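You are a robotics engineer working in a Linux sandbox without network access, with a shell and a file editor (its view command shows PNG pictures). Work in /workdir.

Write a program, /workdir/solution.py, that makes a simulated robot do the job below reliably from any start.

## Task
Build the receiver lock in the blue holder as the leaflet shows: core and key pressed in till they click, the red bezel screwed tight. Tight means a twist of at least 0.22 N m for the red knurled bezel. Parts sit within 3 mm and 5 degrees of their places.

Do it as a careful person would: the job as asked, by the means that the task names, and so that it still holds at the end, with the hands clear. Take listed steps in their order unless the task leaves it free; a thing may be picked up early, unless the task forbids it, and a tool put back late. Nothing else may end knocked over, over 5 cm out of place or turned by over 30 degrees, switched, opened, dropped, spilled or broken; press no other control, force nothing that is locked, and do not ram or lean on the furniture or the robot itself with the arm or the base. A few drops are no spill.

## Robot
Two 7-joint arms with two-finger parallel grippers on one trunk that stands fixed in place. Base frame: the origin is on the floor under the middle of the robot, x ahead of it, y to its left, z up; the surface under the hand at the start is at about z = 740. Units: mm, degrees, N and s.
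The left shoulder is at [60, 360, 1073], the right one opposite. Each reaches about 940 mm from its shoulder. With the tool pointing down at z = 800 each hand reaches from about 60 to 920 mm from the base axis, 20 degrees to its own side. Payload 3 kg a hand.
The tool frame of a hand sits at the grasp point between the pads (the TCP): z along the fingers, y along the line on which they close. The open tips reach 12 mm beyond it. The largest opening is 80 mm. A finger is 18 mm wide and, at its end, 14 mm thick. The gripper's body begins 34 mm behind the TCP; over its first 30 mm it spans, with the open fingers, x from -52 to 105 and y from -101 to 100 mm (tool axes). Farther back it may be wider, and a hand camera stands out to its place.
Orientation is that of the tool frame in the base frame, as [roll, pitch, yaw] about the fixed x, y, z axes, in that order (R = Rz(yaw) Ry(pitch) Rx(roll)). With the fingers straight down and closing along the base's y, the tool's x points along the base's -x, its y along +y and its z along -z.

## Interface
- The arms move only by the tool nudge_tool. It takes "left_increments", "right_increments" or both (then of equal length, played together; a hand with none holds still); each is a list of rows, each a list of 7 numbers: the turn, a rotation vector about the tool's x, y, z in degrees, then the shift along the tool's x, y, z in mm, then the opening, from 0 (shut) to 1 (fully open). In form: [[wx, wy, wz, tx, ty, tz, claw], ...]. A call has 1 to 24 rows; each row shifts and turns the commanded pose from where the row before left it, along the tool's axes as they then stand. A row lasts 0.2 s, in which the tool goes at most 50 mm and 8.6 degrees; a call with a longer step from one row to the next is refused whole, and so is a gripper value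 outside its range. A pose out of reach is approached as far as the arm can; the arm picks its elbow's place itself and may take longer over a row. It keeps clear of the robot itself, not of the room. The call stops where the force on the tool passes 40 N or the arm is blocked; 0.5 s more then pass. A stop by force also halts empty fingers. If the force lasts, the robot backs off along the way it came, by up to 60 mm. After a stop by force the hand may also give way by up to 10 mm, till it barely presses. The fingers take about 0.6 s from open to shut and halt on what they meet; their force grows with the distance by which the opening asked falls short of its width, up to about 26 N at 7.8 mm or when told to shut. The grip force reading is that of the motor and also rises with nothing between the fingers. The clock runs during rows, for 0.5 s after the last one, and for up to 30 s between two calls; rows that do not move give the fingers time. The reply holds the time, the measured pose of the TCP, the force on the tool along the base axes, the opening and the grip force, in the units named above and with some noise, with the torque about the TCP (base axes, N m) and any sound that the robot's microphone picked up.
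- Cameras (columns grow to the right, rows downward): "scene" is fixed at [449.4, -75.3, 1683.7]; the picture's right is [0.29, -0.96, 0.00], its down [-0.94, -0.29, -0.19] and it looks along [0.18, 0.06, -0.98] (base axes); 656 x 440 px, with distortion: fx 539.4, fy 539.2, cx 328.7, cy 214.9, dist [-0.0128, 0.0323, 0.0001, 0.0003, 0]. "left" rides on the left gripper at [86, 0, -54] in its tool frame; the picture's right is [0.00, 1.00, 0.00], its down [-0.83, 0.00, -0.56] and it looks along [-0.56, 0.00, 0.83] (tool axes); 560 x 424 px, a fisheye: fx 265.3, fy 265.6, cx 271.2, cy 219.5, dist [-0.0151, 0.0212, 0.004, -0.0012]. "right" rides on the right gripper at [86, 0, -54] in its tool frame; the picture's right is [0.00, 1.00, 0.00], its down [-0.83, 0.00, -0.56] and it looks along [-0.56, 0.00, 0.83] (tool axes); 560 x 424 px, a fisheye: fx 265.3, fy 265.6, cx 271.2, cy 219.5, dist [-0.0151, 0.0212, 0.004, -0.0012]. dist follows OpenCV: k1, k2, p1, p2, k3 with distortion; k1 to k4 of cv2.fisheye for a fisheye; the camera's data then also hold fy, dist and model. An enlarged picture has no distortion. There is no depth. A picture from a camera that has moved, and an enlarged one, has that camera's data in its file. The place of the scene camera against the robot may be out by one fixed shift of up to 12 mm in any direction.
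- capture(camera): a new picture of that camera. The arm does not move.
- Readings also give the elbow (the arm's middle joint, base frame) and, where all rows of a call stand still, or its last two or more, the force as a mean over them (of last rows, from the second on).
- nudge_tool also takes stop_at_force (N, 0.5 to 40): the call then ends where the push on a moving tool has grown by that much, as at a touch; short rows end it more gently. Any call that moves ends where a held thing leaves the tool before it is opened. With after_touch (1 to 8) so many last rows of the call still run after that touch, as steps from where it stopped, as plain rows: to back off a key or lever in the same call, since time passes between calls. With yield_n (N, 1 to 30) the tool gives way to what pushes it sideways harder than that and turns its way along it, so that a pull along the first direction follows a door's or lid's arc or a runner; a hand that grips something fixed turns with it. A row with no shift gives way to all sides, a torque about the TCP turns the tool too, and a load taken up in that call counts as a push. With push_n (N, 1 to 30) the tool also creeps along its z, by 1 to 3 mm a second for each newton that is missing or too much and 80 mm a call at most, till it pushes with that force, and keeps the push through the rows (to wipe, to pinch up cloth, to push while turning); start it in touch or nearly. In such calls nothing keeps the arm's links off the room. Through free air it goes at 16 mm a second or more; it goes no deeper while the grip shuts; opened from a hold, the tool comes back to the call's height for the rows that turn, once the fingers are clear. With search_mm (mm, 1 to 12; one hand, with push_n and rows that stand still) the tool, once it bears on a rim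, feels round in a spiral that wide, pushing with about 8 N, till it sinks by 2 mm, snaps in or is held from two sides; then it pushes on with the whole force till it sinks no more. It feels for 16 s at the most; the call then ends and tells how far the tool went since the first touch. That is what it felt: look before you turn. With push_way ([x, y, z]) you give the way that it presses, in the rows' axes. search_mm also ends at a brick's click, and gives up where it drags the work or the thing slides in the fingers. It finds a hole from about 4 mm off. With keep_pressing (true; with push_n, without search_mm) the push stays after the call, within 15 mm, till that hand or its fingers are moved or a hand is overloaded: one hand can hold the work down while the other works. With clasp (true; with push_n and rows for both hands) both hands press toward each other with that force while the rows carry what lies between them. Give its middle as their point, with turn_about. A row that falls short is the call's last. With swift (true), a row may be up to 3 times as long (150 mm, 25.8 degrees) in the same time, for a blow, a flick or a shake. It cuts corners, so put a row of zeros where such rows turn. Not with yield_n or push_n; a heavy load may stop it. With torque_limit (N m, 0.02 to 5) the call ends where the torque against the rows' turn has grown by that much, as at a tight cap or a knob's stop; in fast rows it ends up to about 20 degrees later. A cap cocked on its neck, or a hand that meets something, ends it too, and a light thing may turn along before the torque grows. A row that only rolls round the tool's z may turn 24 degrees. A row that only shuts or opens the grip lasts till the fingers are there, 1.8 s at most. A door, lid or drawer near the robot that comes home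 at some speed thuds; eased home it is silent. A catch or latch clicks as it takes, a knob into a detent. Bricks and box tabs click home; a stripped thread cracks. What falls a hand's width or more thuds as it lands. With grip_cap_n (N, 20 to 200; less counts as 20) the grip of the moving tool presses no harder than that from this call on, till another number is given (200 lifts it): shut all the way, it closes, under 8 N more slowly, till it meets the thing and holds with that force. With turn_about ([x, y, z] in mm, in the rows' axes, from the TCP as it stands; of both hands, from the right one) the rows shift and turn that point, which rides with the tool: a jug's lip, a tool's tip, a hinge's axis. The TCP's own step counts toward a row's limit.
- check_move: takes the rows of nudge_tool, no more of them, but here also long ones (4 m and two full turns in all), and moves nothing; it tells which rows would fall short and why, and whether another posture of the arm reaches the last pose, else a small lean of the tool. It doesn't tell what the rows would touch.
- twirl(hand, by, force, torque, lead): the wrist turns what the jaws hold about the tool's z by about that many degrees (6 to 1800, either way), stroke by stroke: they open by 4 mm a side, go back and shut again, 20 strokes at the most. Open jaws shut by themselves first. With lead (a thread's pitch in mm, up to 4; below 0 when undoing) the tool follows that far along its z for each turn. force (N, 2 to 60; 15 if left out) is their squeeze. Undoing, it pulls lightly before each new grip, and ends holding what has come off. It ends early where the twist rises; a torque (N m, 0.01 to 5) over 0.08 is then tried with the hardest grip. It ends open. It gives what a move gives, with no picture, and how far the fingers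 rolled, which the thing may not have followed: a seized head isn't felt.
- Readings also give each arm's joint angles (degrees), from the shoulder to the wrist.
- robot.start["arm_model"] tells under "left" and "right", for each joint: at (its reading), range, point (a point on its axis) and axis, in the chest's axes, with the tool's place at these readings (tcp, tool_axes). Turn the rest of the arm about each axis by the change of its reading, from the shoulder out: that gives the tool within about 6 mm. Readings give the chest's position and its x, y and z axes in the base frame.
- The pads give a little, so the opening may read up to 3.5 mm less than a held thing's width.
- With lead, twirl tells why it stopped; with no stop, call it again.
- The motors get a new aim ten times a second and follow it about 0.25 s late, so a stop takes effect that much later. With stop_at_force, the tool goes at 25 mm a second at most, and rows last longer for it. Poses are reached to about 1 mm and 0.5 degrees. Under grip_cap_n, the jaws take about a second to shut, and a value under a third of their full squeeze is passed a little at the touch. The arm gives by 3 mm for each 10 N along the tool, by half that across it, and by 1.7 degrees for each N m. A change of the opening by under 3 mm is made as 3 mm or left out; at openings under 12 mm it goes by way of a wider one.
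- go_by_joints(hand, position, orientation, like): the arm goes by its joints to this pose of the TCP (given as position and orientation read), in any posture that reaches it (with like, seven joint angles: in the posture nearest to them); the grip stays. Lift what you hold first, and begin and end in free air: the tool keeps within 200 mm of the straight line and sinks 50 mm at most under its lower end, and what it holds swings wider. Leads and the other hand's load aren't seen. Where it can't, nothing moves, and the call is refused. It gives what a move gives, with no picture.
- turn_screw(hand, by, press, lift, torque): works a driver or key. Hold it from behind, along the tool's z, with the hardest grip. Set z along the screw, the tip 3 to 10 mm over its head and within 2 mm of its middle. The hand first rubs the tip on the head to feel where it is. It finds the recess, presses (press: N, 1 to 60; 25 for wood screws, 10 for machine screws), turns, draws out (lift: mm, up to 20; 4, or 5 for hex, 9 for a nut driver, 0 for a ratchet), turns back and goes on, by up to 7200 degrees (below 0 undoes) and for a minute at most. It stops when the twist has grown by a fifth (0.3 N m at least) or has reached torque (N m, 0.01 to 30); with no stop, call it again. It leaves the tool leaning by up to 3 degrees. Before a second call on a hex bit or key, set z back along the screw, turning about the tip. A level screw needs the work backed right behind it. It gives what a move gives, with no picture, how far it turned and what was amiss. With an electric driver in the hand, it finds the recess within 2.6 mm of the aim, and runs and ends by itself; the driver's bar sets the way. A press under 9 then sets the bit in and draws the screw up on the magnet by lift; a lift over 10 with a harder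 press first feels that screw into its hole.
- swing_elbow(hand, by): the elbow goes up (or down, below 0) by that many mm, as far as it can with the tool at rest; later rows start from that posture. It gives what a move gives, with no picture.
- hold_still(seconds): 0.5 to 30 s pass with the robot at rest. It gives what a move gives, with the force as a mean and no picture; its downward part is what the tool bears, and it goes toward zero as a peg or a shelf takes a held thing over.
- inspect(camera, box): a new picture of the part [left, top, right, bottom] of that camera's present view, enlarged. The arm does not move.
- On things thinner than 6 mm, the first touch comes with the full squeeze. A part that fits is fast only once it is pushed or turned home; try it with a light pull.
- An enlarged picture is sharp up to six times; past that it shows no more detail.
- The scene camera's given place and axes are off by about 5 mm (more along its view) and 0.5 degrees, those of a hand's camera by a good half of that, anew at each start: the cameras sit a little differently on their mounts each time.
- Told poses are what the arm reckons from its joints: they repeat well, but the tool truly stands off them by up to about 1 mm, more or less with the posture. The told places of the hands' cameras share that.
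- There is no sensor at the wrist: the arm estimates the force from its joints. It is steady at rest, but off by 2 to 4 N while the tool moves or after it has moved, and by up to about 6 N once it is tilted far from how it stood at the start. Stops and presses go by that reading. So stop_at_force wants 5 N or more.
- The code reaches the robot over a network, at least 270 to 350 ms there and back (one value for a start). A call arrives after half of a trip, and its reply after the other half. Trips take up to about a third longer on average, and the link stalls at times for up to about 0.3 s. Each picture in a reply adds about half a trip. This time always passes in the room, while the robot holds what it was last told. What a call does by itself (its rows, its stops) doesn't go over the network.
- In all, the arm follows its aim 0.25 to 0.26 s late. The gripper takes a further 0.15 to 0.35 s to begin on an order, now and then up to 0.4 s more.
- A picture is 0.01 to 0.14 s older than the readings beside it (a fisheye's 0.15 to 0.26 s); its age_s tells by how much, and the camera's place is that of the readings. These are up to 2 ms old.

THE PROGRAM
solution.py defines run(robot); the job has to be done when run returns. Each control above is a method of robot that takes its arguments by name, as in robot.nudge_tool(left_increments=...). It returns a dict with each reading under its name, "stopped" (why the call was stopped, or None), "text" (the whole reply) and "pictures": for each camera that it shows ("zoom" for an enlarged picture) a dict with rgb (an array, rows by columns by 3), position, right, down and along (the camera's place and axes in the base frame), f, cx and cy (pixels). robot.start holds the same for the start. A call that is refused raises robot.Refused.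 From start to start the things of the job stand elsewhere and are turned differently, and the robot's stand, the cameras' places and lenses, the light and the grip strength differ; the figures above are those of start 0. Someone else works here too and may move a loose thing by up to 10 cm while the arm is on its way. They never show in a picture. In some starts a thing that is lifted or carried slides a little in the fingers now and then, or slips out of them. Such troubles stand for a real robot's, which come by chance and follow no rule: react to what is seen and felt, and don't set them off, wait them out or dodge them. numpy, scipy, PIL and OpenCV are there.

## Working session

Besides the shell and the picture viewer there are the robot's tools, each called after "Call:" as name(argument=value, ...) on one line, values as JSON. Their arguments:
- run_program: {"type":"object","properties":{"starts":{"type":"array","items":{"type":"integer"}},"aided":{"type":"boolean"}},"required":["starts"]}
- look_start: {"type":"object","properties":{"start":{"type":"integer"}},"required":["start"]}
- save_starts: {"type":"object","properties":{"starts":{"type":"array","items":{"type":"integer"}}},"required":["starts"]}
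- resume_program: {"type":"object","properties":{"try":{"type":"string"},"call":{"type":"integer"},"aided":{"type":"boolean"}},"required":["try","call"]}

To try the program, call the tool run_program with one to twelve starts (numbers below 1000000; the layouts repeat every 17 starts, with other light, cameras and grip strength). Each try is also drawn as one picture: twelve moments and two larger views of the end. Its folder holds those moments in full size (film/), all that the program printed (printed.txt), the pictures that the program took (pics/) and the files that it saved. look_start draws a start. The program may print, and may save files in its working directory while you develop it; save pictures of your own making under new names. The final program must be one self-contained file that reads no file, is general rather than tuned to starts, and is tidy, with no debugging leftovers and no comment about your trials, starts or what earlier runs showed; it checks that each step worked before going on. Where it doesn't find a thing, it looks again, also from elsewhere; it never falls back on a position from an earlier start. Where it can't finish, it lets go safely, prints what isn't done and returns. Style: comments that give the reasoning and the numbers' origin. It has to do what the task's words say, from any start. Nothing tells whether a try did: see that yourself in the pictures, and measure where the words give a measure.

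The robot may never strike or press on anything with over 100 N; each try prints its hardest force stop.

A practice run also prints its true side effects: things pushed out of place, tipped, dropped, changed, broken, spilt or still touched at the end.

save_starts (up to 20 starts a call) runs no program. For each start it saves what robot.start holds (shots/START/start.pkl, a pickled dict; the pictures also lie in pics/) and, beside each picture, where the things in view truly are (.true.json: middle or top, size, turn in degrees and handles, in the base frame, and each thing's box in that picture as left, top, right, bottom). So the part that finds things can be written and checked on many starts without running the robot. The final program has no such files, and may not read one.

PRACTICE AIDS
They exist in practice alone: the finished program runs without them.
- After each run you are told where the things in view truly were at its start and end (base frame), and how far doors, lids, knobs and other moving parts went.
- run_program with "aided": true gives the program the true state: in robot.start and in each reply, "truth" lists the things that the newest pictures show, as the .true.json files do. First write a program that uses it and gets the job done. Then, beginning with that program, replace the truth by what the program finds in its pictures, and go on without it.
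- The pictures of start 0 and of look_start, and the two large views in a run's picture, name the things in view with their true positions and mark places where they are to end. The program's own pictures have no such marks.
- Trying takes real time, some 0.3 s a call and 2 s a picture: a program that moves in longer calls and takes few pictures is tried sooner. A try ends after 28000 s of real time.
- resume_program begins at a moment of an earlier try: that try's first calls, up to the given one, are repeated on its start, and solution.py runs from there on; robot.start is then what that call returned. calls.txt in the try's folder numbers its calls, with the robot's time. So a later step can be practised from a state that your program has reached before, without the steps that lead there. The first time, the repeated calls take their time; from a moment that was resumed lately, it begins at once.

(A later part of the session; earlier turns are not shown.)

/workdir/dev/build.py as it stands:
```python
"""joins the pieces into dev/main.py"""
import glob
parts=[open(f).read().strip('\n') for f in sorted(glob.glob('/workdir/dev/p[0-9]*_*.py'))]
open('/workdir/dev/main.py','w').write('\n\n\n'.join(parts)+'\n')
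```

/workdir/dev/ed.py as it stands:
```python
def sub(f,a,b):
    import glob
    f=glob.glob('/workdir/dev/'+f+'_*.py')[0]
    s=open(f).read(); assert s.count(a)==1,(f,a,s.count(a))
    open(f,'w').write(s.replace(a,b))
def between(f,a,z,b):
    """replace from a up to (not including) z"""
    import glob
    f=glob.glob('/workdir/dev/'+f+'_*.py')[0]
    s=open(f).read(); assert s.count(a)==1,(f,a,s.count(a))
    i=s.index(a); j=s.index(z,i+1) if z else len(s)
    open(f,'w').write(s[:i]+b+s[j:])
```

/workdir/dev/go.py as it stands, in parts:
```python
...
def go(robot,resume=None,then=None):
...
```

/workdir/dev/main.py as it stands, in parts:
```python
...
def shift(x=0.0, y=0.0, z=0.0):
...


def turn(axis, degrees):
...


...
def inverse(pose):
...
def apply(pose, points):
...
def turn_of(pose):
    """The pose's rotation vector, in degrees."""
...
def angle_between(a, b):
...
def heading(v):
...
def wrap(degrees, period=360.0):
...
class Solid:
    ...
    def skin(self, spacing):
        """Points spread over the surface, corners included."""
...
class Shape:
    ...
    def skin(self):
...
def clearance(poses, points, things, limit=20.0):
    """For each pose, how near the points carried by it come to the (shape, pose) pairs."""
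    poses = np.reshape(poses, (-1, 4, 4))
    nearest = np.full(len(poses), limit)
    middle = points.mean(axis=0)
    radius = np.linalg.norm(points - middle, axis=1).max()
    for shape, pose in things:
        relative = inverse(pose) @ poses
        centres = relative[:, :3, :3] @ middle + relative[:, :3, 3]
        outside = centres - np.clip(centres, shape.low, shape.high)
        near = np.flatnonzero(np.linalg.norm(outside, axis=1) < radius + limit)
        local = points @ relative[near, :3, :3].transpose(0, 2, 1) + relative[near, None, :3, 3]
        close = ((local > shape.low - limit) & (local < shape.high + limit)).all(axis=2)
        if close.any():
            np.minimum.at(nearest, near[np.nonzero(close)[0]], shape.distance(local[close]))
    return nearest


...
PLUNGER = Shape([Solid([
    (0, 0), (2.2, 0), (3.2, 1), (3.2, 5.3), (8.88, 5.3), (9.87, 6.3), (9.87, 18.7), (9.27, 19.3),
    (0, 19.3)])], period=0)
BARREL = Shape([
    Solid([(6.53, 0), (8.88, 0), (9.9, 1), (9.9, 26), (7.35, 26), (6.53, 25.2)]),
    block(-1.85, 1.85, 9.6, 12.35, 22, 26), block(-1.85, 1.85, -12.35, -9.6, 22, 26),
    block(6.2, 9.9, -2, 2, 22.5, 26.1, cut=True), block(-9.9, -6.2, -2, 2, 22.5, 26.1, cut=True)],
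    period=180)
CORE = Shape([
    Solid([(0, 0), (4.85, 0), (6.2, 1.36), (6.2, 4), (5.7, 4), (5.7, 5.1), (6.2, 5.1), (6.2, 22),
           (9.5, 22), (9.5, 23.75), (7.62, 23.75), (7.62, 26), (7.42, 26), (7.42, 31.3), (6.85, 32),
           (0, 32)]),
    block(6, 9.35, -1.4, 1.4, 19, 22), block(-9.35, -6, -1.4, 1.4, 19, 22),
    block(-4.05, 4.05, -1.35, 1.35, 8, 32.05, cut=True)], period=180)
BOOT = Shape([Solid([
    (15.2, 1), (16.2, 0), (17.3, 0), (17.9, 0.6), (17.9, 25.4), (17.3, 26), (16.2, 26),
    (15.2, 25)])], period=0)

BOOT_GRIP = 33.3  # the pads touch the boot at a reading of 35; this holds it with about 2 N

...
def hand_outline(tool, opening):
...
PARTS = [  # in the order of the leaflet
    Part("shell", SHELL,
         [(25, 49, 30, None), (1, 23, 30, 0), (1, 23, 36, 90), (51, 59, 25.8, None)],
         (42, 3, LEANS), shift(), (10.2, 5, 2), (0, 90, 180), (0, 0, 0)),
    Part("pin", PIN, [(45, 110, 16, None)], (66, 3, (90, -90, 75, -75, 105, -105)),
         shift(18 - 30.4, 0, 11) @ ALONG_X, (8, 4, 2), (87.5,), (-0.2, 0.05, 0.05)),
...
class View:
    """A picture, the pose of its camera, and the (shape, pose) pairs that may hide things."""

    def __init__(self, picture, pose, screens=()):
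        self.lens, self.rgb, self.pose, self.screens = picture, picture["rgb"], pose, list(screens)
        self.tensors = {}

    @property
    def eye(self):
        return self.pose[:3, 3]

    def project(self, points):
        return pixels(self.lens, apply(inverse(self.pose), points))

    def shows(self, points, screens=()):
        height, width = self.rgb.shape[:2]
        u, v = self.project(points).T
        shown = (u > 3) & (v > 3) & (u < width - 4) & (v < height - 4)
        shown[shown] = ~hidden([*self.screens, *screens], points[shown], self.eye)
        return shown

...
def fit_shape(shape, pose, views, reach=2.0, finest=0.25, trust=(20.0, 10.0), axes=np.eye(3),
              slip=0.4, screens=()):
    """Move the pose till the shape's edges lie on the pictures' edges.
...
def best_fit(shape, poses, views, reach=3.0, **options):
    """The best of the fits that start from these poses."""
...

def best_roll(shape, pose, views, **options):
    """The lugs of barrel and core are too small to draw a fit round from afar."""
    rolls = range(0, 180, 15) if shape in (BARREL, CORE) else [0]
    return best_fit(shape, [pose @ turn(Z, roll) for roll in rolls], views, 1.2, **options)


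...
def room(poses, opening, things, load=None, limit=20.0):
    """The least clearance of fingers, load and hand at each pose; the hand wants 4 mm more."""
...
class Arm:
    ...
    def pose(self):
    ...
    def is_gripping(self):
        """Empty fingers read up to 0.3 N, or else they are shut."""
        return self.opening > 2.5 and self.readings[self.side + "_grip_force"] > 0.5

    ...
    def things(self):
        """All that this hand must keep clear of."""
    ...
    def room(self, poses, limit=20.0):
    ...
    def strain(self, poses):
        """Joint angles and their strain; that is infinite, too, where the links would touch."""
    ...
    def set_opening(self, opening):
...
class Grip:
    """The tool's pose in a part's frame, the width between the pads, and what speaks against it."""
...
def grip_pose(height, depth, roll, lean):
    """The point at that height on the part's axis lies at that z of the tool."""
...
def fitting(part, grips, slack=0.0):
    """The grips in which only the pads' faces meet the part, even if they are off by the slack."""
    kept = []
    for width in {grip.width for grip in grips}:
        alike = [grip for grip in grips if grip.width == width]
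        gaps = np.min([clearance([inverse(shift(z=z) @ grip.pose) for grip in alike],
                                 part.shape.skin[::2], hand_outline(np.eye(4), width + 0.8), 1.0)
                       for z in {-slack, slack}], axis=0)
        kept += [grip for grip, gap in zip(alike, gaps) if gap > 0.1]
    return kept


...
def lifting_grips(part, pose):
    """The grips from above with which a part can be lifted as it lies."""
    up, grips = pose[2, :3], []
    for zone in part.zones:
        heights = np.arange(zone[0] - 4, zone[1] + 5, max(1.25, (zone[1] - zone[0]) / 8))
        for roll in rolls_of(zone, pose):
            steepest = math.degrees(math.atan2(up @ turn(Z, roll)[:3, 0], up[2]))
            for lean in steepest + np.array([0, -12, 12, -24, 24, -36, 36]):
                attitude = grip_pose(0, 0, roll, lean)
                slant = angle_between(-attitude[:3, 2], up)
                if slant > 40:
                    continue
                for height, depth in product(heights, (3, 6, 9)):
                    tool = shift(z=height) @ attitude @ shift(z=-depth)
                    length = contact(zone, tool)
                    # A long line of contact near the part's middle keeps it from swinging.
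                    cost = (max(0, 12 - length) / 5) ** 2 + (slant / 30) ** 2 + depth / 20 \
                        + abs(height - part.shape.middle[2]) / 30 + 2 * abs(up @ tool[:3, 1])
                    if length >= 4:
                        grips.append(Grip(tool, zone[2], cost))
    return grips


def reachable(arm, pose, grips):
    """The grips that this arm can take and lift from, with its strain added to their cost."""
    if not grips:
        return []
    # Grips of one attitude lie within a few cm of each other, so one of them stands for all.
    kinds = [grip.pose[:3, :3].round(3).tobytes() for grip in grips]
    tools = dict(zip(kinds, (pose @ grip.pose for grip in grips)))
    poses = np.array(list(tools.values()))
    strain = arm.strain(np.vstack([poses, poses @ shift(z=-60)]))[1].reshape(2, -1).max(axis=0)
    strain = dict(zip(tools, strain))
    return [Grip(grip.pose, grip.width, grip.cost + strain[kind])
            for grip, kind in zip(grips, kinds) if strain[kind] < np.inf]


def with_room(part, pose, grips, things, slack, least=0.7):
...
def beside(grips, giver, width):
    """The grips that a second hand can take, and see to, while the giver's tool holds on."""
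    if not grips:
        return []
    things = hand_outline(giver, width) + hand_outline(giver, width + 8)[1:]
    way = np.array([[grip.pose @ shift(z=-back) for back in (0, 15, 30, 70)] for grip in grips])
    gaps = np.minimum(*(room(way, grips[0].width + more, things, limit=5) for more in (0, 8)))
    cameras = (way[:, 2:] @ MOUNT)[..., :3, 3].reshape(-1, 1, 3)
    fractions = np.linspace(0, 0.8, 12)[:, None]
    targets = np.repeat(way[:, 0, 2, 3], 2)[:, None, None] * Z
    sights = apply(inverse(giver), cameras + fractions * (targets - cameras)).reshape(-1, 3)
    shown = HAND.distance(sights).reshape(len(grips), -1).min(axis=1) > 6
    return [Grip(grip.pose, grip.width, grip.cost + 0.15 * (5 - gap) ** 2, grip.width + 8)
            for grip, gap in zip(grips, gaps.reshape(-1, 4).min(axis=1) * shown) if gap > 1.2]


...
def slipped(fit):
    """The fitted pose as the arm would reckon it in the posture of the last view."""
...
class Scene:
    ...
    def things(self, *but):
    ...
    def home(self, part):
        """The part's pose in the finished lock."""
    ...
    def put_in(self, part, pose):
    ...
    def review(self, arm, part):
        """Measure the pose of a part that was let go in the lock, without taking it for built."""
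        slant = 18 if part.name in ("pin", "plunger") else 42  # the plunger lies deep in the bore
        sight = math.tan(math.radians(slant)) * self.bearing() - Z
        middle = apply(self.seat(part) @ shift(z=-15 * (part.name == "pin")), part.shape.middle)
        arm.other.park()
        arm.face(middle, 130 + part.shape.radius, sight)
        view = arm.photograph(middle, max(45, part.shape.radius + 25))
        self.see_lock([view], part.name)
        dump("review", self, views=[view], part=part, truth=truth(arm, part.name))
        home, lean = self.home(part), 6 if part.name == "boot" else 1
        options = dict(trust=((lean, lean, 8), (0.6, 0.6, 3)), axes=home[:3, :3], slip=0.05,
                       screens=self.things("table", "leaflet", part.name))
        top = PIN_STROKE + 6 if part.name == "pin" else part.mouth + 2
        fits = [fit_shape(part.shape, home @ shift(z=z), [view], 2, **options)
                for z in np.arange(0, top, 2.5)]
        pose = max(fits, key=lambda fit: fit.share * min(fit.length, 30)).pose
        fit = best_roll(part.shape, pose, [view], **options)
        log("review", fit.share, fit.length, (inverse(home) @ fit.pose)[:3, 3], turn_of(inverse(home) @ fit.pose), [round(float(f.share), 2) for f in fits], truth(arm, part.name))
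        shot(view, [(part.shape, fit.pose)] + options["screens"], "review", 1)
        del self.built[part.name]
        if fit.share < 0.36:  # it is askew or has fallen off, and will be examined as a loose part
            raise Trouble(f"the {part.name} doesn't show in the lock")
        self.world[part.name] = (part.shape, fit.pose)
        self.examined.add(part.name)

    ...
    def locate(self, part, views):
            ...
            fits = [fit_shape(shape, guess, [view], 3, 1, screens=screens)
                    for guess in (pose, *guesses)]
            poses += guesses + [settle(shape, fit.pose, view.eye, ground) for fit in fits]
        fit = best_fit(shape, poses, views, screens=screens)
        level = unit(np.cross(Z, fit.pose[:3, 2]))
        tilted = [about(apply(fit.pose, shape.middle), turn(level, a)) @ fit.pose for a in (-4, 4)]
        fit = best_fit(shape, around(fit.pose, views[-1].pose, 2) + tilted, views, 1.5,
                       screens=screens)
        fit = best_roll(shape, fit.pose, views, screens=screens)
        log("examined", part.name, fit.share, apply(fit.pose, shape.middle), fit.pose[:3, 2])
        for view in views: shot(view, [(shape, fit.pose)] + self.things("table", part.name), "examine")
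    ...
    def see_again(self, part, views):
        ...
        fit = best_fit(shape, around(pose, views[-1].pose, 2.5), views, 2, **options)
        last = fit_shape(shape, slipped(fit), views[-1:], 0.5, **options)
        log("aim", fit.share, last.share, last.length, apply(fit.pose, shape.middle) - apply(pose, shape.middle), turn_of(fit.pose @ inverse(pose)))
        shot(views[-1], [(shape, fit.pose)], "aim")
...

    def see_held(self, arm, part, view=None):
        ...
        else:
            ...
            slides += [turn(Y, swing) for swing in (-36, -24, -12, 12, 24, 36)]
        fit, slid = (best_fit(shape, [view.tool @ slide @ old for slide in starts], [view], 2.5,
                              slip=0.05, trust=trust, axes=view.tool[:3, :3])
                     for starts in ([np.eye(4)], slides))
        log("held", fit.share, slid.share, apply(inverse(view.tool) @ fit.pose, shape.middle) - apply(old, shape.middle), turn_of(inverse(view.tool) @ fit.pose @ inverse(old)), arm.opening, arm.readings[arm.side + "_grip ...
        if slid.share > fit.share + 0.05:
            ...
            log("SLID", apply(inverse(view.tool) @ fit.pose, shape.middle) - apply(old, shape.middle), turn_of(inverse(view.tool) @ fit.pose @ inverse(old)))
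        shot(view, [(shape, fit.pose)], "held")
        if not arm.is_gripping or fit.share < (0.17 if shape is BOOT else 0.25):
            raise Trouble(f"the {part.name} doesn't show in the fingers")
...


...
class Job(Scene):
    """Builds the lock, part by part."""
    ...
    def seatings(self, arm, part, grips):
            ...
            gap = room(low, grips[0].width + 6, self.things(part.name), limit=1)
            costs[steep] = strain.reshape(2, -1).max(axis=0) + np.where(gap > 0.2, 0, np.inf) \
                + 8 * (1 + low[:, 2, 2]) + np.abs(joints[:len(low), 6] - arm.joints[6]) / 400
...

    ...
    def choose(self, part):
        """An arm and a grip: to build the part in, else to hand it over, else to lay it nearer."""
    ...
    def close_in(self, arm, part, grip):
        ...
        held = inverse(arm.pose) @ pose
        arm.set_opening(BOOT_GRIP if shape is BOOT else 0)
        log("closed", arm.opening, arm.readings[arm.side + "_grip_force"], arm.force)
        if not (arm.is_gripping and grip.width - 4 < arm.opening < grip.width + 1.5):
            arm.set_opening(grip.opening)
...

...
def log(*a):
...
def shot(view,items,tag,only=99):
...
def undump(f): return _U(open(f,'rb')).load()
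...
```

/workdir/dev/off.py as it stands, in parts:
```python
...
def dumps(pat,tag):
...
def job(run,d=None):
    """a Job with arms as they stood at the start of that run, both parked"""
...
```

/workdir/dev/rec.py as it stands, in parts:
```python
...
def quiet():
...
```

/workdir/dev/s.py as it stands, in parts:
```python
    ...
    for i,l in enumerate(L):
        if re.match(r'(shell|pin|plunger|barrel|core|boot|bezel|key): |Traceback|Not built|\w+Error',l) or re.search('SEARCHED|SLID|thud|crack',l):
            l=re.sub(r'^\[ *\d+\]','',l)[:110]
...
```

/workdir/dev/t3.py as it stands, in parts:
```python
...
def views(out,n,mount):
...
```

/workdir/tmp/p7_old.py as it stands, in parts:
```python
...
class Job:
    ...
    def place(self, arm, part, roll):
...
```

View /tmp/m.png

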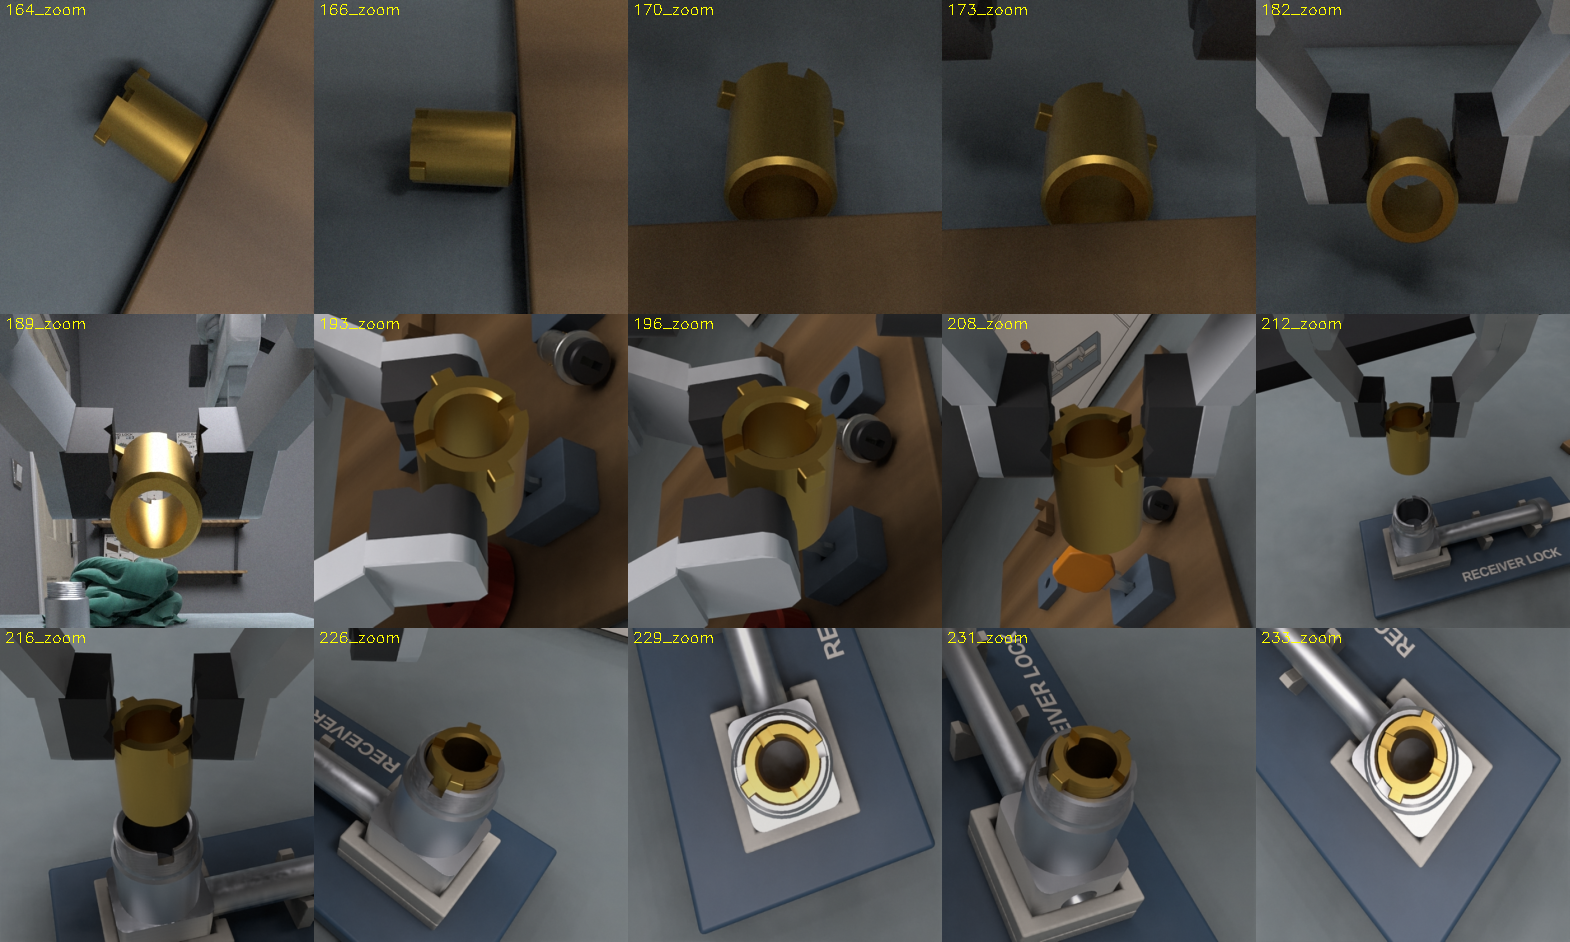

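```bash
cd /workdir/dev; cat > t32.py <<'E'
from off import *
for f,d in dumps('023_start*','held'):
    part=d['part']
    if part.name not in('barrel','core'): continue
    v=d['views'][0]; old=d['old']; shape=part.shape
    opt=dict(slip=0.05,trust=((1.5,6,6),(1.5,0.3,2)),axes=v.tool[:3,:3])
    fit=fit_shape(shape,v.tool@old,[v],2.5,**opt)
    F=[fit_shape(shape,fit.pose@turn(Z,r),[v],1.2,**opt) for r in range(0,180,15)]
    k=int(np.argmax([x.score for x in F]))
    print(f[4:],part.name,round(angle_between(old[:3,2],-Z)),'best',round(wrap(heading((inverse(fit.pose)@F[k].pose)[:3,0]),180)),[round(x.score-F[0].score) for x in F],round(F[0].score))
E
python3 t32.py
```

```text
start17/d049_held barrel 0 best 0 [0, -28, -32, -32, -29, -36, -37, -38, -35, -33, -24, -27] 53
start17/d050_held barrel 0 best 0 [0, -19, -19, -23, -22, -24, -27, -31, -26, -23, -18, -23] 38
start17/d052_held barrel 1 best 0 [0, -29, -29, -32, -34, -35, -39, -42, -33, -31, -28, -27] 61
start17/d060_held core 80 best 0 [0, -8, -8, -5, -4, -4, -2, -6, -7, -7, -7, -6] 35
start17/d061_held core 80 best 0 [0, -8, -5, -7, -5, -4, 0, -4, -4, -5, -5, -4] 44
start17/d064_held core 0 best 0 [0, -13, -17, -17, -14, -17, -19, -19, -16, -17, -14, -13] 64
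start17/d065_held core 1 best 1 [0, -6, -7, -5, -7, -8, -6, -5, -8, -8, -5, -5] 20
start17/d067_held core 1 best 0 [0, -11, -14, -10, -12, -12, -13, -14, -14, -16, -10, -10] 47
start18/d043_held barrel 0 best 0 [0, -29, -31, -38, -38, -39, -40, -38, -40, -39, -36, -37] 80
start18/d044_held barrel 0 best 0 [0, -18, -20, -23, -25, -28, -28, -23, -23, -25, -20, -20] 57
start18/d046_held barrel 0 best 0 [0, -24, -29, -33, -34, -33, -35, -33, -33, -32, -31, -30] 75
start18/d052_held core 68 best 0 [0, -9, -9, -13, -12, -14, -13, -14, -15, -14, -11, -10] 59
start18/d056_held core 80 best 0 [0, -6, -5, -8, -5, -2, -2, -2, -6, -6, -6, -7] 46
start18/d057_held core 80 best 0 [0, -7, -8, -9, -6, -3, -2, -5, -6, -6, -7, -8] 44
start18/d060_held core 0 best 0 [0, -15, -16, -19, -20, -17, -17, -17, -17, -18, -14, -14] 84
start18/d061_held core 0 best 0 [0, -14, -14, -13, -14, -14, -15, -16, -14, -12, -12, -13] 55
start18/d063_held core 1 best 0 [0, -15, -15, -16, -17, -17, -16, -18, -18, -18, -16, -15] 86
start21/d038_held barrel 90 best 0 [0, -5, -9, -8, -7, -2, -6, -9, -9, -6, -5, -4] 63
start21/d039_held barrel 90 best 0 [0, -9, -10, -7, -5, -3, -5, -8, -13, -12, -10, -5] 68
start21/d042_held barrel 0 best 0 [0, -36, -32, -43, -40, -41, -44, -43, -39, -41, -39, -35] 83
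start21/d043_held barrel 0 best 0 [0, -20, -21, -25, -26, -30, -27, -26, -25, -25, -22, -22] 59
start21/d045_held barrel 0 best 0 [0, -27, -28, -32, -32, -34, -36, -32, -29, -32, -33, -28] 75
start21/d053_held core 80 best 0 [0, -5, -4, -3, -3, -3, -4, -1, -6, -7, -9, -8] 46
start21/d054_held core 79 best 0 [0, -9, -10, -13, -9, -9, -10, -7, -11, -9, -10, -12] 45
start21/d057_held core 0 best 0 [0, -16, -18, -19, -21, -19, -18, -20, -20, -19, -19, -18] 80
start21/d058_held core 0 best 0 [0, -13, -14, -15, -15, -13, -15, -17, -16, -15, -15, -15] 59
start21/d060_held core 1 best 0 [0, -15, -14, -18, -18, -17, -18, -18, -19, -17, -15, -16] 85
start22/d051_held barrel 12 best 0 [0, -27, -27, -34, -36, -35, -37, -35, -39, -27, -26, -30] 81
start22/d055_held barrel 0 best 0 [0, -16, -18, -25, -27, -27, -26, -27, -25, -24, -28, -27] 79
start22/d056_held barrel 1 best 0 [0, -12, -9, -21, -24, -19, -19, -16, -16, -18, -20, -21] 58
start22/d058_held barrel 1 best 0 [0, -23, -23, -28, -30, -29, -31, -30, -28, -28, -30, -26] 77
start22/d064_held core 80 best 0 [0, -9, -7, -8, -6, -6, -5, -8, -9, -8, -11, -12] 51
start22/d065_held core 80 best 0 [0, -8, -8, -8, -8, -8, -8, -8, -10, -10, -8, -12] 47
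start22/d068_held core 0 best 0 [0, -16, -17, -21, -22, -20, -21, -20, -21, -21, -20, -18] 90
start22/d069_held core 0 best 0 [0, -14, -14, -13, -15, -12, -15, -16, -15, -14, -13, -13] 55
start22/d071_held core 1 best 0 [0, -16, -17, -20, -22, -16, -18, -21, -20, -19, -18, -15] 76
start24/d042_held barrel 0 best 0 [0, -16, -18, -20, -16, -16, -14, -16, -15, -18, -16, -16] 48
start24/d043_held barrel 1 best 0 [0, -21, -25, -20, -17, -20, -21, -21, -21, -23, -18, -17] 53
start24/d045_held barrel 1 best 0 [0, -26, -25, -28, -23, -26, -25, -28, -24, -29, -24, -23] 65
start24/d059_held core 93 best 0 [0, -10, -16, -18, -16, -17, -19, -18, -13, -14, -16, -11] 73
start24/d060_held core 93 best 0 [0, -12, -17, -20, -18, -19, -18, -20, -18, -16, -17, -13] 84
start24/d063_held core 0 best 0 [0, -11, -19, -17, -18, -21, -21, -21, -19, -18, -16, -10] 74
start24/d064_held core 1 best 0 [0, -7, -13, -18, -15, -16, -15, -18, -18, -15, -15, -10] 63
start24/d066_held core 0 best 0 [0, -11, -18, -19, -19, -20, -21, -22, -22, -20, -17, -10] 80
start25/d047_held barrel 90 best 0 [0, -38, -47, -47, -44, -43, -41, -36, -39, -41, -46, -39] 71
start25/d051_held barrel 90 best 0 [0, -41, -58, -56, -53, -51, -46, -49, -50, -52, -54, -46] 84
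start25/d055_held barrel 90 best 0 [0, -10, -14, -14, -12, -8, -2, -11, -13, -14, -10, -8] 85
start25/d063_held barrel 102 best 0 [0, -4, -5, -3, -6, -8, -6, -6, -5, -6, -4, -3] 68
start25/d064_held barrel 102 best -16 [0, -2, -6, -3, -6, -8, -9, -12, -8, -6, -7, 0] 71
start25/d067_held barrel 0 best 0 [0, -27, -28, -26, -31, -22, -29, -32, -29, -23, -20, -20] 73
start25/d068_held barrel 1 best 0 [0, -20, -17, -20, -22, -18, -22, -24, -21, -16, -14, -11] 51
start25/d070_held barrel 1 best 0 [0, -27, -23, -28, -29, -24, -26, -28, -27, -23, -20, -21] 66
start25/d077_held core 86 best 0 [0, -8, -6, -6, -8, -7, -7, -5, -7, -8, -7, -9] 50
start25/d078_held core 86 best 0 [0, -6, -4, -4, -4, -4, -3, -2, -6, -6, -7, -6] 53
start25/d081_held core 0 best 0 [0, -20, -21, -20, -22, -23, -22, -22, -24, -21, -21, -20] 91
start25/d082_held core 0 best 0 [0, -17, -17, -16, -19, -19, -18, -18, -19, -15, -15, -14] 51
start25/d084_held core 1 best 0 [0, -12, -15, -15, -18, -18, -15, -17, -17, -15, -14, -13] 75
start33/d040_held barrel 90 best 0 [0, -34, -35, -32, -34, -41, -48, -50, -51, -49, -44, -38] 67
start33/d041_held barrel 90 best 0 [0, -44, -50, -47, -49, -52, -56, -60, -62, -65, -60, -48] 91
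start33/d044_held barrel 0 best 0 [0, -20, -22, -29, -24, -25, -22, -24, -25, -24, -23, -27] 56
start33/d045_held barrel 0 best 0 [0, -10, -13, -21, -20, -18, -13, -14, -18, -18, -19, -21] 49
start33/d047_held barrel 0 best 0 [0, -19, -23, -31, -32, -29, -26, -26, -28, -26, -30, -28] 73
start33/d053_held core 81 best 0 [0, -14, -19, -20, -23, -23, -25, -24, -22, -22, -17, -16] 70
start33/d057_held core 81 best 15 [0, 1, -3, -4, -3, -3, -5, -6, -5, -6, -4, -1] 49
start33/d058_held core 82 best 0 [0, -1, -5, -7, -5, -6, -5, -5, -5, -6, -6, -5] 53
start33/d061_held core 0 best 0 [0, -12, -19, -18, -19, -21, -20, -19, -20, -22, -16, -10] 83
start33/d062_held core 0 best 0 [0, -11, -17, -17, -19, -17, -18, -20, -21, -20, -14, -11] 62
start33/d064_held core 1 best 0 [0, -11, -18, -19, -19, -17, -22, -18, -23, -21, -17, -12] 79
```

```bash
cd /workdir/runs/025_start48/pics; ls *_zoom.png | sed -n '45,75p' | tr '\n' ' '; python3 /workdir/dev/mont.py /tmp/m.png 6 0.45 $(ls *_zoom.png | sed -n '50,67p')
```

```text
216_zoom.png 225_zoom.png 227_zoom.png 232_zoom.png 235_zoom.png 243_zoom.png 247_zoom.png 251_zoom.png 261_zoom.png 264_zoom.png 266_zoom.png 272_zoom.png 273_zoom.png 274_zoom.png 275_zoom.png 279_zoom.png 280_zoom.png 281_zoom.png 282_zoom.png 285_zoom.png 287_zoom.png 289_zoom.png 291_zoom.png 294_zoom.png 296_zoom.png 300_zoom.png 301_zoom.png 302_zoom.png 303_zoom.png 308_zoom.png 309_zoom.png 
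```

View /tmp/m.png

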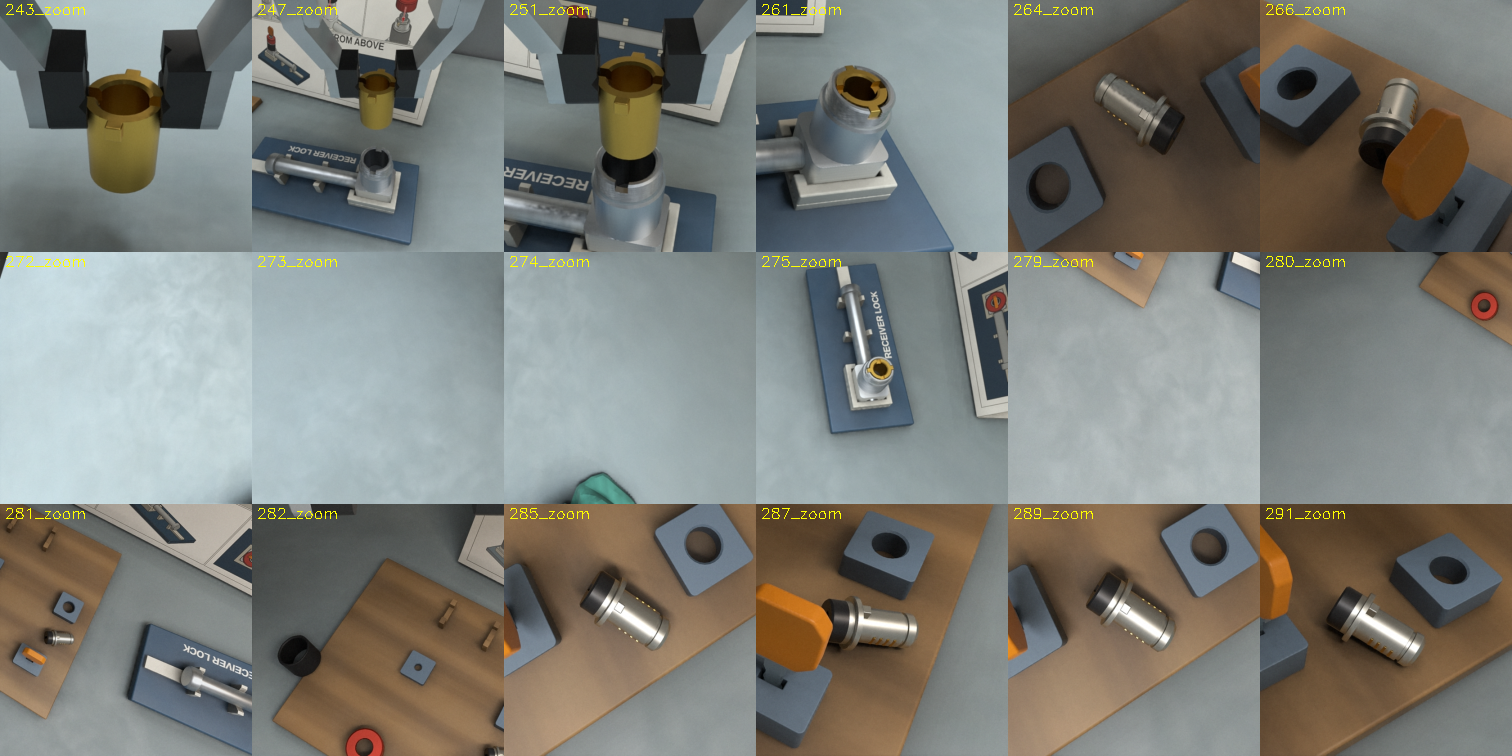

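```bash
cd /workdir/dev; python3 - <<'E'
from ed import *
between('p6','''        gaps = np.min([clearance([inverse(shift(z=z)''','''        kept += [grip for''','''        poses = np.array([inverse(grip.pose) for grip in alike])
        slips = np.zeros(poses.shape)
        slips[:, ::2, 3] = slack * poses[:, ::2, 2]  # along the part's axis and the pads' faces
        gaps = np.min([clearance(poses + side * slips, part.shape.skin[::2],
                                 hand_outline(np.eye(4), width + 0.8), limit=1.0)
                       for side in (-1, 1)], axis=0)
''')
sub('p6','''        heights = np.arange(zone[0] - 4, zone[1] + 5, max(1.25, (zone[1] - zone[0]) / 8))
''','''        heights = np.arange(zone[0] - 4, zone[1] + 5, max(1.25, (zone[1] - zone[0]) / 8))
''')
sub('p6','''                        grips.append(Grip(tool, zone[2], cost))
    return grips

''','''                        grips.append(Grip(tool, zone[2], cost))
    return grips + last_grips(part, pose)


def last_grips(part, pose):
    """Grips that will do to get a small part out of a tight place."""
    if part.shape not in (PLUNGER, BARREL, CORE):
        return []
    up, length, width = pose[2, :3], part.shape.high[2], part.zones[0][2]
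    if up[2] > 0.9:  # by its top 2.8 mm: a barrel that sits on its lugs stands out by only 4
        return [Grip(grip_pose(length + 0.4, 9, roll, 0), width, 5) for roll in range(0, 360, 15)]
    # By its two ends, if its sides are hemmed in.
    return [Grip(grip_pose(length / 2, depth, heading(up) + lean, 90) @ turn(Z, roll), length,
                 4 + (lean / 30) ** 2 + depth / 20)
            for depth in (3, 6, 9) for lean in range(-30, 31, 15) for roll in (-90, 90)
            if abs(up[2]) < 0.5]

''')
sub('p7','''        shot(view, [(shape, fit.pose)], "held")
''','''        # A lug that a pad has caught may have turned it. Seen from below, the lugs are hidden,
        # and any roll is within 3 mm of edges as good as the next.
        rolled = best_roll(shape, fit.pose, [view], slip=0.05, trust=trust, axes=view.tool[:3, :3])
        if rolled.score > fit.score + 5:
            log("ROLLED", rolled.score, fit.score, turn_of(inverse(fit.pose) @ rolled.pose))
            fit = rolled
        shot(view, [(shape, fit.pose)], "held")
''')
sub('p7','''        last = fit_shape(shape, slipped(fit), views[-1:], 0.5, **options)
''','''        fit = best_roll(shape, fit, views, **options)
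        last = fit_shape(shape, slipped(fit), views[-1:], 0.5, **options)
''')
between('p7','''        # A lug that a pad has caught''','''        shot(view, [(shape, fit.pose)], "held")''','''        fit = best_roll(shape, fit, [view], **options)  # a pad on a lug may have turned it
''')
between('p7','''        fit, slid = (best_fit(shape''','''        log("held"''','''        options = dict(slip=0.05, trust=trust, axes=view.tool[:3, :3])
        fit, slid = (best_fit(shape, [view.tool @ slide @ old for slide in starts], [view], 2.5,
                              **options) for starts in ([np.eye(4)], slides))
''')
between('p3','def best_roll',None,'''def best_roll(shape, fit, views, **options):
    """The fit, or a clearly better one at another roll about the shape's axis.

    The lugs of barrel and core are too small to draw a fit round from afar. Where they show,
    the right roll scores 10 to 40 more than others; where they don't, all are within 3.
    """
    if shape not in (BARREL, CORE):
        return fit
    rolled = best_fit(shape, [fit.pose @ turn(Z, roll) for roll in range(0, 180, 15)], views, 1.2,
                      **options)
    if rolled.score > fit.score + 4: log("ROLLED", rolled.score, fit.score, turn_of(inverse(fit.pose) @ rolled.pose))
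    return rolled if rolled.score > fit.score + 4 else fit
''')
sub('p7','''        pose = max(fits, key=lambda fit: fit.share * min(fit.length, 30)).pose
        fit = best_roll(part.shape, pose, [view], **options)
''','''        fit = max(fits, key=lambda fit: fit.share * min(fit.length, 30))
        fit = best_roll(part.shape, fit_shape(part.shape, fit.pose, [view], 1.2, **options), [view],
                        **options)
''')
sub('p7','''        fit = best_roll(shape, fit.pose, views, screens=screens)
''','''        fit = best_roll(shape, fit, views, screens=screens)
''')
sub('p5','''    @property
    def is_gripping(self):''','''    @property
    def squeeze(self):
        return self.readings[self.side + "_grip_force"]

    @property
    def is_gripping(self):''')
sub('p5','''self.opening > 2.5 and self.readings[self.side + "_grip_force"] > 0.5''','''self.opening > 2.5 and self.squeeze > 0.5''')
between('p8','''        arm.set_opening(BOOT_GRIP if shape is BOOT else 0)''','''        if not (arm.is_gripping and''','''        for k, opening in enumerate(BOOT_GRIPS if shape is BOOT else [0]):
            if k:  # the fingers make no change of under 3 mm, so they go by way of a wider opening
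                arm.set_opening(grip.opening)
            arm.set_opening(opening)
            log("closed", opening, arm.opening, arm.squeeze, arm.force)
            if arm.squeeze > 1.5:
                break
''')
between('p2','BOOT_GRIP = ','\nBEZEL = ','''# The pads touch the boot at a reading of 35, and each mm less adds 1.5 N. It is held as lightly as
# will do, since it has to stay round enough to pass over the shell; the fingers err by 0.7 mm.
BOOT_GRIPS = (33.2, 32.6, 32.0)
''')
E
python3 build.py; cat > t33.py <<'E'
from off import *
import time
d=undump('/workdir/runs/023_start31/d025_examine.pkl')
j=job('023_start31',d); P={p.name:p for p in PARTS}
for n in('plunger','barrel'): del j.world[n]
base=j.world['core'][1]; print(apply(base,CORE.middle),base[:3,2])
for roll in (0,45,90):
    j.world['core']=(CORE,base@turn(Z,roll)); t=time.time()
    try:
        a,g=j.choose(P['core']); print(a.side,g.cost,g.width,g.opening,g.pose[:3,3],g.pose[:3,2])
    except Trouble as e: print(e)
    print(time.time()-t)
# barrel on its lugs
j.world['barrel']=(BARREL,j.home(P['barrel'])@shift(z=4)@turn(Z,18)); t=time.time()
a,g=j.choose(P['barrel']); print(a.side,g.cost,g.width,g.opening,g.pose[:3,3],g.pose[:3,2],time.time()-t)
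E
python3 t33.py
```

```text
[743.3  161.46 756.71] [-0.45  0.88  0.15]
there is no way to take the core
5.02367901802063
there is no way to take the core
4.374141216278076
there is no way to take the core
4.214509010314941
right 5.300202527861087 19.8 29.8 [ 0.   0.  35.4] [ 0.  0. -1.] 4.175150156021118
```

```bash
cd /workdir/dev; cat > t33.py <<'E'
from off import *
import time
d=undump('/workdir/runs/023_start31/d025_examine.pkl')
j=job('023_start31',d); P={p.name:p for p in PARTS}
for n in('plunger','barrel'): del j.world[n]
base=shift(0.7,0,1.5)@j.world['core'][1]; part=P['core']
G=last_grips(part,base); print(len(G),len(fitting(part,G,1.2)))
for g in G[::2]:
    tool=base@g.pose
    print(tool[:3,2],[round(float(a.strain([tool,tool@shift(z=-60)])[1].max()),1) for a in j.arms],{n:round(float(room(tool,g.width+5,[t],limit=5)[0]),1) for n,t in j.world.items() if n in('board','key','table','holder')},clearance(inverse(g.pose),CORE.skin[::2],hand_outline(np.eye(4),32.8),1.0))
E
python3 t33.py
```

```text
30 30
[ 0.38  0.35 -0.86] [0.2, 0.0] {'table': -2.0, 'board': -3.0, 'holder': 1.0, 'key': -5.0} [0.4]
[ 0.16  0.25 -0.95] [inf, 0.0] {'table': 3.0, 'board': -3.0, 'holder': 5.0, 'key': -5.0} [0.4]
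[-0.07  0.14 -0.99] [inf, 0.0] {'table': 4.0, 'board': -3.0, 'holder': 5.0, 'key': -4.0} [0.4]
[-0.3   0.01 -0.95] [inf, 0.3] {'table': 3.0, 'board': -3.0, 'holder': 5.0, 'key': 3.0} [0.4]
[-0.51 -0.11 -0.86] [inf, inf] {'table': 2.0, 'board': -4.0, 'holder': 5.0, 'key': 5.0} [0.4]
[ 0.38  0.35 -0.86] [0.1, 0.0] {'table': 1.0, 'board': -1.0, 'holder': 4.0, 'key': -6.0} [0.4]
[ 0.16  0.25 -0.95] [inf, 0.0] {'table': 5.0, 'board': 0.0, 'holder': 5.0, 'key': -4.0} [0.4]
[-0.07  0.14 -0.99] [inf, 0.0] {'table': 5.0, 'board': 0.0, 'holder': 5.0, 'key': -1.0} [0.4]
[-0.3   0.01 -0.95] [inf, 0.3] {'table': 5.0, 'board': -1.0, 'holder': 5.0, 'key': 5.0} [0.4]
[-0.51 -0.11 -0.86] [inf, inf] {'table': 5.0, 'board': -2.0, 'holder': 5.0, 'key': 5.0} [0.4]
[ 0.38  0.35 -0.86] [0.1, 0.0] {'table': 3.0, 'board': 0.0, 'holder': 5.0, 'key': -4.0} [0.4]
[ 0.16  0.25 -0.95] [inf, 0.0] {'table': 5.0, 'board': 1.0, 'holder': 5.0, 'key': -4.0} [0.4]
[-0.07  0.14 -0.99] [inf, 0.0] {'table': 5.0, 'board': 1.0, 'holder': 5.0, 'key': 1.0} [0.4]
[-0.3   0.01 -0.95] [inf, 0.3] {'table': 5.0, 'board': 1.0, 'holder': 5.0, 'key': 5.0} [0.4]
[-0.51 -0.11 -0.86] [inf, inf] {'table': 5.0, 'board': 0.0, 'holder': 5.0, 'key': 5.0} [0.4]
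```

```bash
cd /workdir/dev; python3 - <<'E'
from ed import *
sub('p1',"np.full(len(poses), limit)","np.full(len(poses), limit, float)")
sub('p6',"if gap > 1.2]","if gap > 1.8]")
sub('p8',"np.where(gap > 0.2, 0, np.inf)","np.where(gap > 0.5, 0, np.inf)")
sub('p6',"for depth in (3, 6, 9) for lean in range(-30, 31, 15)","for depth in (6, 9, 11) for lean in range(-30, 31, 10)")
E
python3 build.py; cat > t34.py <<'E'
# Monte Carlo: parts lying at random free places; how often is there no grip?
from off import *
import time
rng=np.random.default_rng(int(sys.argv[1])); P={p.name:p for p in PARTS}
runs=['023_start31','023_start17','023_start22','023_start25','023_start33']
bad=0;N=int(sys.argv[2])
for n in range(N):
    run=runs[n%5]
    name=['core','barrel','plunger','boot','bezel'][rng.integers(5)]; part=P[name]
    ds=[d for f,d in dumps(run,'review') if d['part'].name=='pin']; d=ds[-1]
    j=job(run,d); k=PARTS.index(part)
    for p in PARTS[2:k]: j.put_in(p,j.home(p))
    del j.world[name]
    while True:
        lean={'core':81,'bezel':0}.get(name,rng.choice([0,90,90,180]))
        pose=j.world['board'][1]@shift(rng.uniform(-140,140),rng.uniform(-130,130))@turn(Z,rng.uniform(0,360))@turn(Y,lean)@turn(Z,rng.uniform(0,360))@shift(*-part.shape.middle)
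        if name=='boot' and lean==180: continue
        c=apply(inverse(j.world['board'][1]),apply(pose,part.shape.middle)); on=abs(c[0])<120 and abs(c[1])<110
        pose=shift(z=740.3+9*on-apply(pose,part.shape.skin)[:,2].min())@pose
        if clearance(pose,part.shape.skin[::5],j.things(),3)[0]>0 and clearance(shift(z=3)@pose,part.shape.skin[::5],j.things(),3)[0]>1: break
    j.world[name]=(part.shape,pose); t=time.time()
    near={n:round(float(clearance(shift(z=6)@pose,part.shape.skin[::5],[t_],40)[0])) for n,t_ in j.world.items() if n not in(name,'table')}
    near={n:v for n,v in near.items() if v<40}
    try: a,g=j.choose(part); r=f'{a.side} {g.cost:.1f} w{g.width}'
    except Trouble as e: r='NONE'; bad+=1
    if r=='NONE' or g.cost>4: print(run[4:],name,lean,apply(pose,part.shape.middle).round(),c[:2].round(),near,r,round(time.time()-t),flush=True)
print(bad,'of',N)
E
cat > /tmp/a.py <<'E'
from off import *
d=undump('/workdir/runs/023_start31/d025_examine.pkl')
j=job('023_start31',d); P={p.name:p for p in PARTS}
for n in('plunger','barrel'): del j.world[n]
base=shift(0.7,0,1.5)@j.world['core'][1]
for roll in (0,45,90):
    j.world['core']=(CORE,base@turn(Z,roll))
    try:
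        a,g=j.choose(P['core']); print(a.side,g.cost,g.width,g.opening,g.pose[:3,3],g.pose[:3,2])
    except Trouble as e: print(e)
E
cp /tmp/a.py t33.py; python3 t33.py; (OMP_NUM_THREADS=1 python3 t34.py 1 60 > /tmp/mc1.txt &  OMP_NUM_THREADS=1 python3 t34.py 2 60 > /tmp/mc2.txt; wait); cat /tmp/mc1.txt /tmp/mc2.txt
```

```text
left 5.172799803056796 32.0 42.0 [ 9.    0.07 16.  ] [-1.   -0.01 -0.  ]
left 5.172799803056796 32.0 42.0 [ 6.42 -6.31 16.  ] [-0.71  0.7  -0.  ]
left 5.172799803056796 32.0 42.0 [ 0.07 -9.   16.  ] [-0.01  1.   -0.  ]
start22 core 81 [755. 243. 749.] [-138.   38.] {'board': 11} left 4.3 w15 4
start22 core 81 [626.  54. 758.] [ 52. -89.] {'board': 6, 'bezel': 30, 'key': 22} left 6.2 w12.4 8
start33 barrel 90 [835. 368. 751.] [-101.  126.] {'board': 7} left 4.3 w26.0 5
start17 core 81 [747.  25. 749.] [128. 111.] {'board': 3} left 4.0 w12.4 6
start31 boot 90 [875. 149. 767.] [105. 103.] {'leaflet': 32, 'board': 7} NONE 2
start22 plunger 90 [677. 191. 759.] [-86. -40.] {'board': 7, 'boot': 4} left 4.3 w19.3 16
start25 plunger 90 [574. 187. 750.] [-133.  -91.] {'board': 3, 'barrel': 13} NONE 15
2 of 60
start31 core 81 [747. 173. 758.] [ 82. -24.] {'board': 7, 'key': 28} left 4.6 w32.0 6
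start33 barrel 90 [582. 378. 750.] [-129. -126.] {'board': 9} left 4.3 w26.0 6
start31 barrel 90 [678. 237. 759.] [ 19. -94.] {'board': 7, 'bezel': 15} left 4.5 w19.8 2
start22 core 81 [653.  93. 758.] [ 13. -63.] {'board': 7, 'bezel': 3} right 4.1 w15 10
start33 barrel 90 [639. 392. 750.] [-139.  -68.] {'board': 4} left 5.8 w26.0 4
start31 core 81 [897. 160. 749.] [ 94. 126.] {'leaflet': 10, 'board': 6} NONE 1
start25 barrel 90 [692. 172. 759.] [-118.   27.] {'board': 7, 'boot': 9} left 5.2 w19.8 9
1 of 60
```

```bash
cd /workdir; cat > dev/faults.py <<'E'
"""dev only: spoil the first insertion of some parts, to exercise the recoveries"""
import main,random
def inject(robot):
    rnd=random.Random(sum(robot.start['right_position']))
    todo={'barrel':20}
    todo.update([rnd.choice([('core',25),('key',25),('core',-14),('none',0)])])
    print('FAULTS',todo)
    real=main.Job.insert
    def insert(self,arm,part,roll):
        a=todo.pop(part.name,0)
        if a: print('FAULT',part.name,a)
        return real(self,arm,part,roll@main.turn(main.Z,a))
    main.Job.insert=insert
E
cat > solution.py <<'E'
import sys; sys.path.insert(0,'/workdir/dev')
from go import go
import faults,rec
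def run(robot):
    rec.quiet(); faults.inject(robot); rec.quiet=lambda:None
    import go as g; g.quiet=lambda:None
    go(robot)
E
sed -i "s/'SEARCHED|SLID|thud|crack'/'SEARCHED|SLID|thud|crack|ROLLED|FAULT '/" dev/s.py
```

```text
(no output)
```

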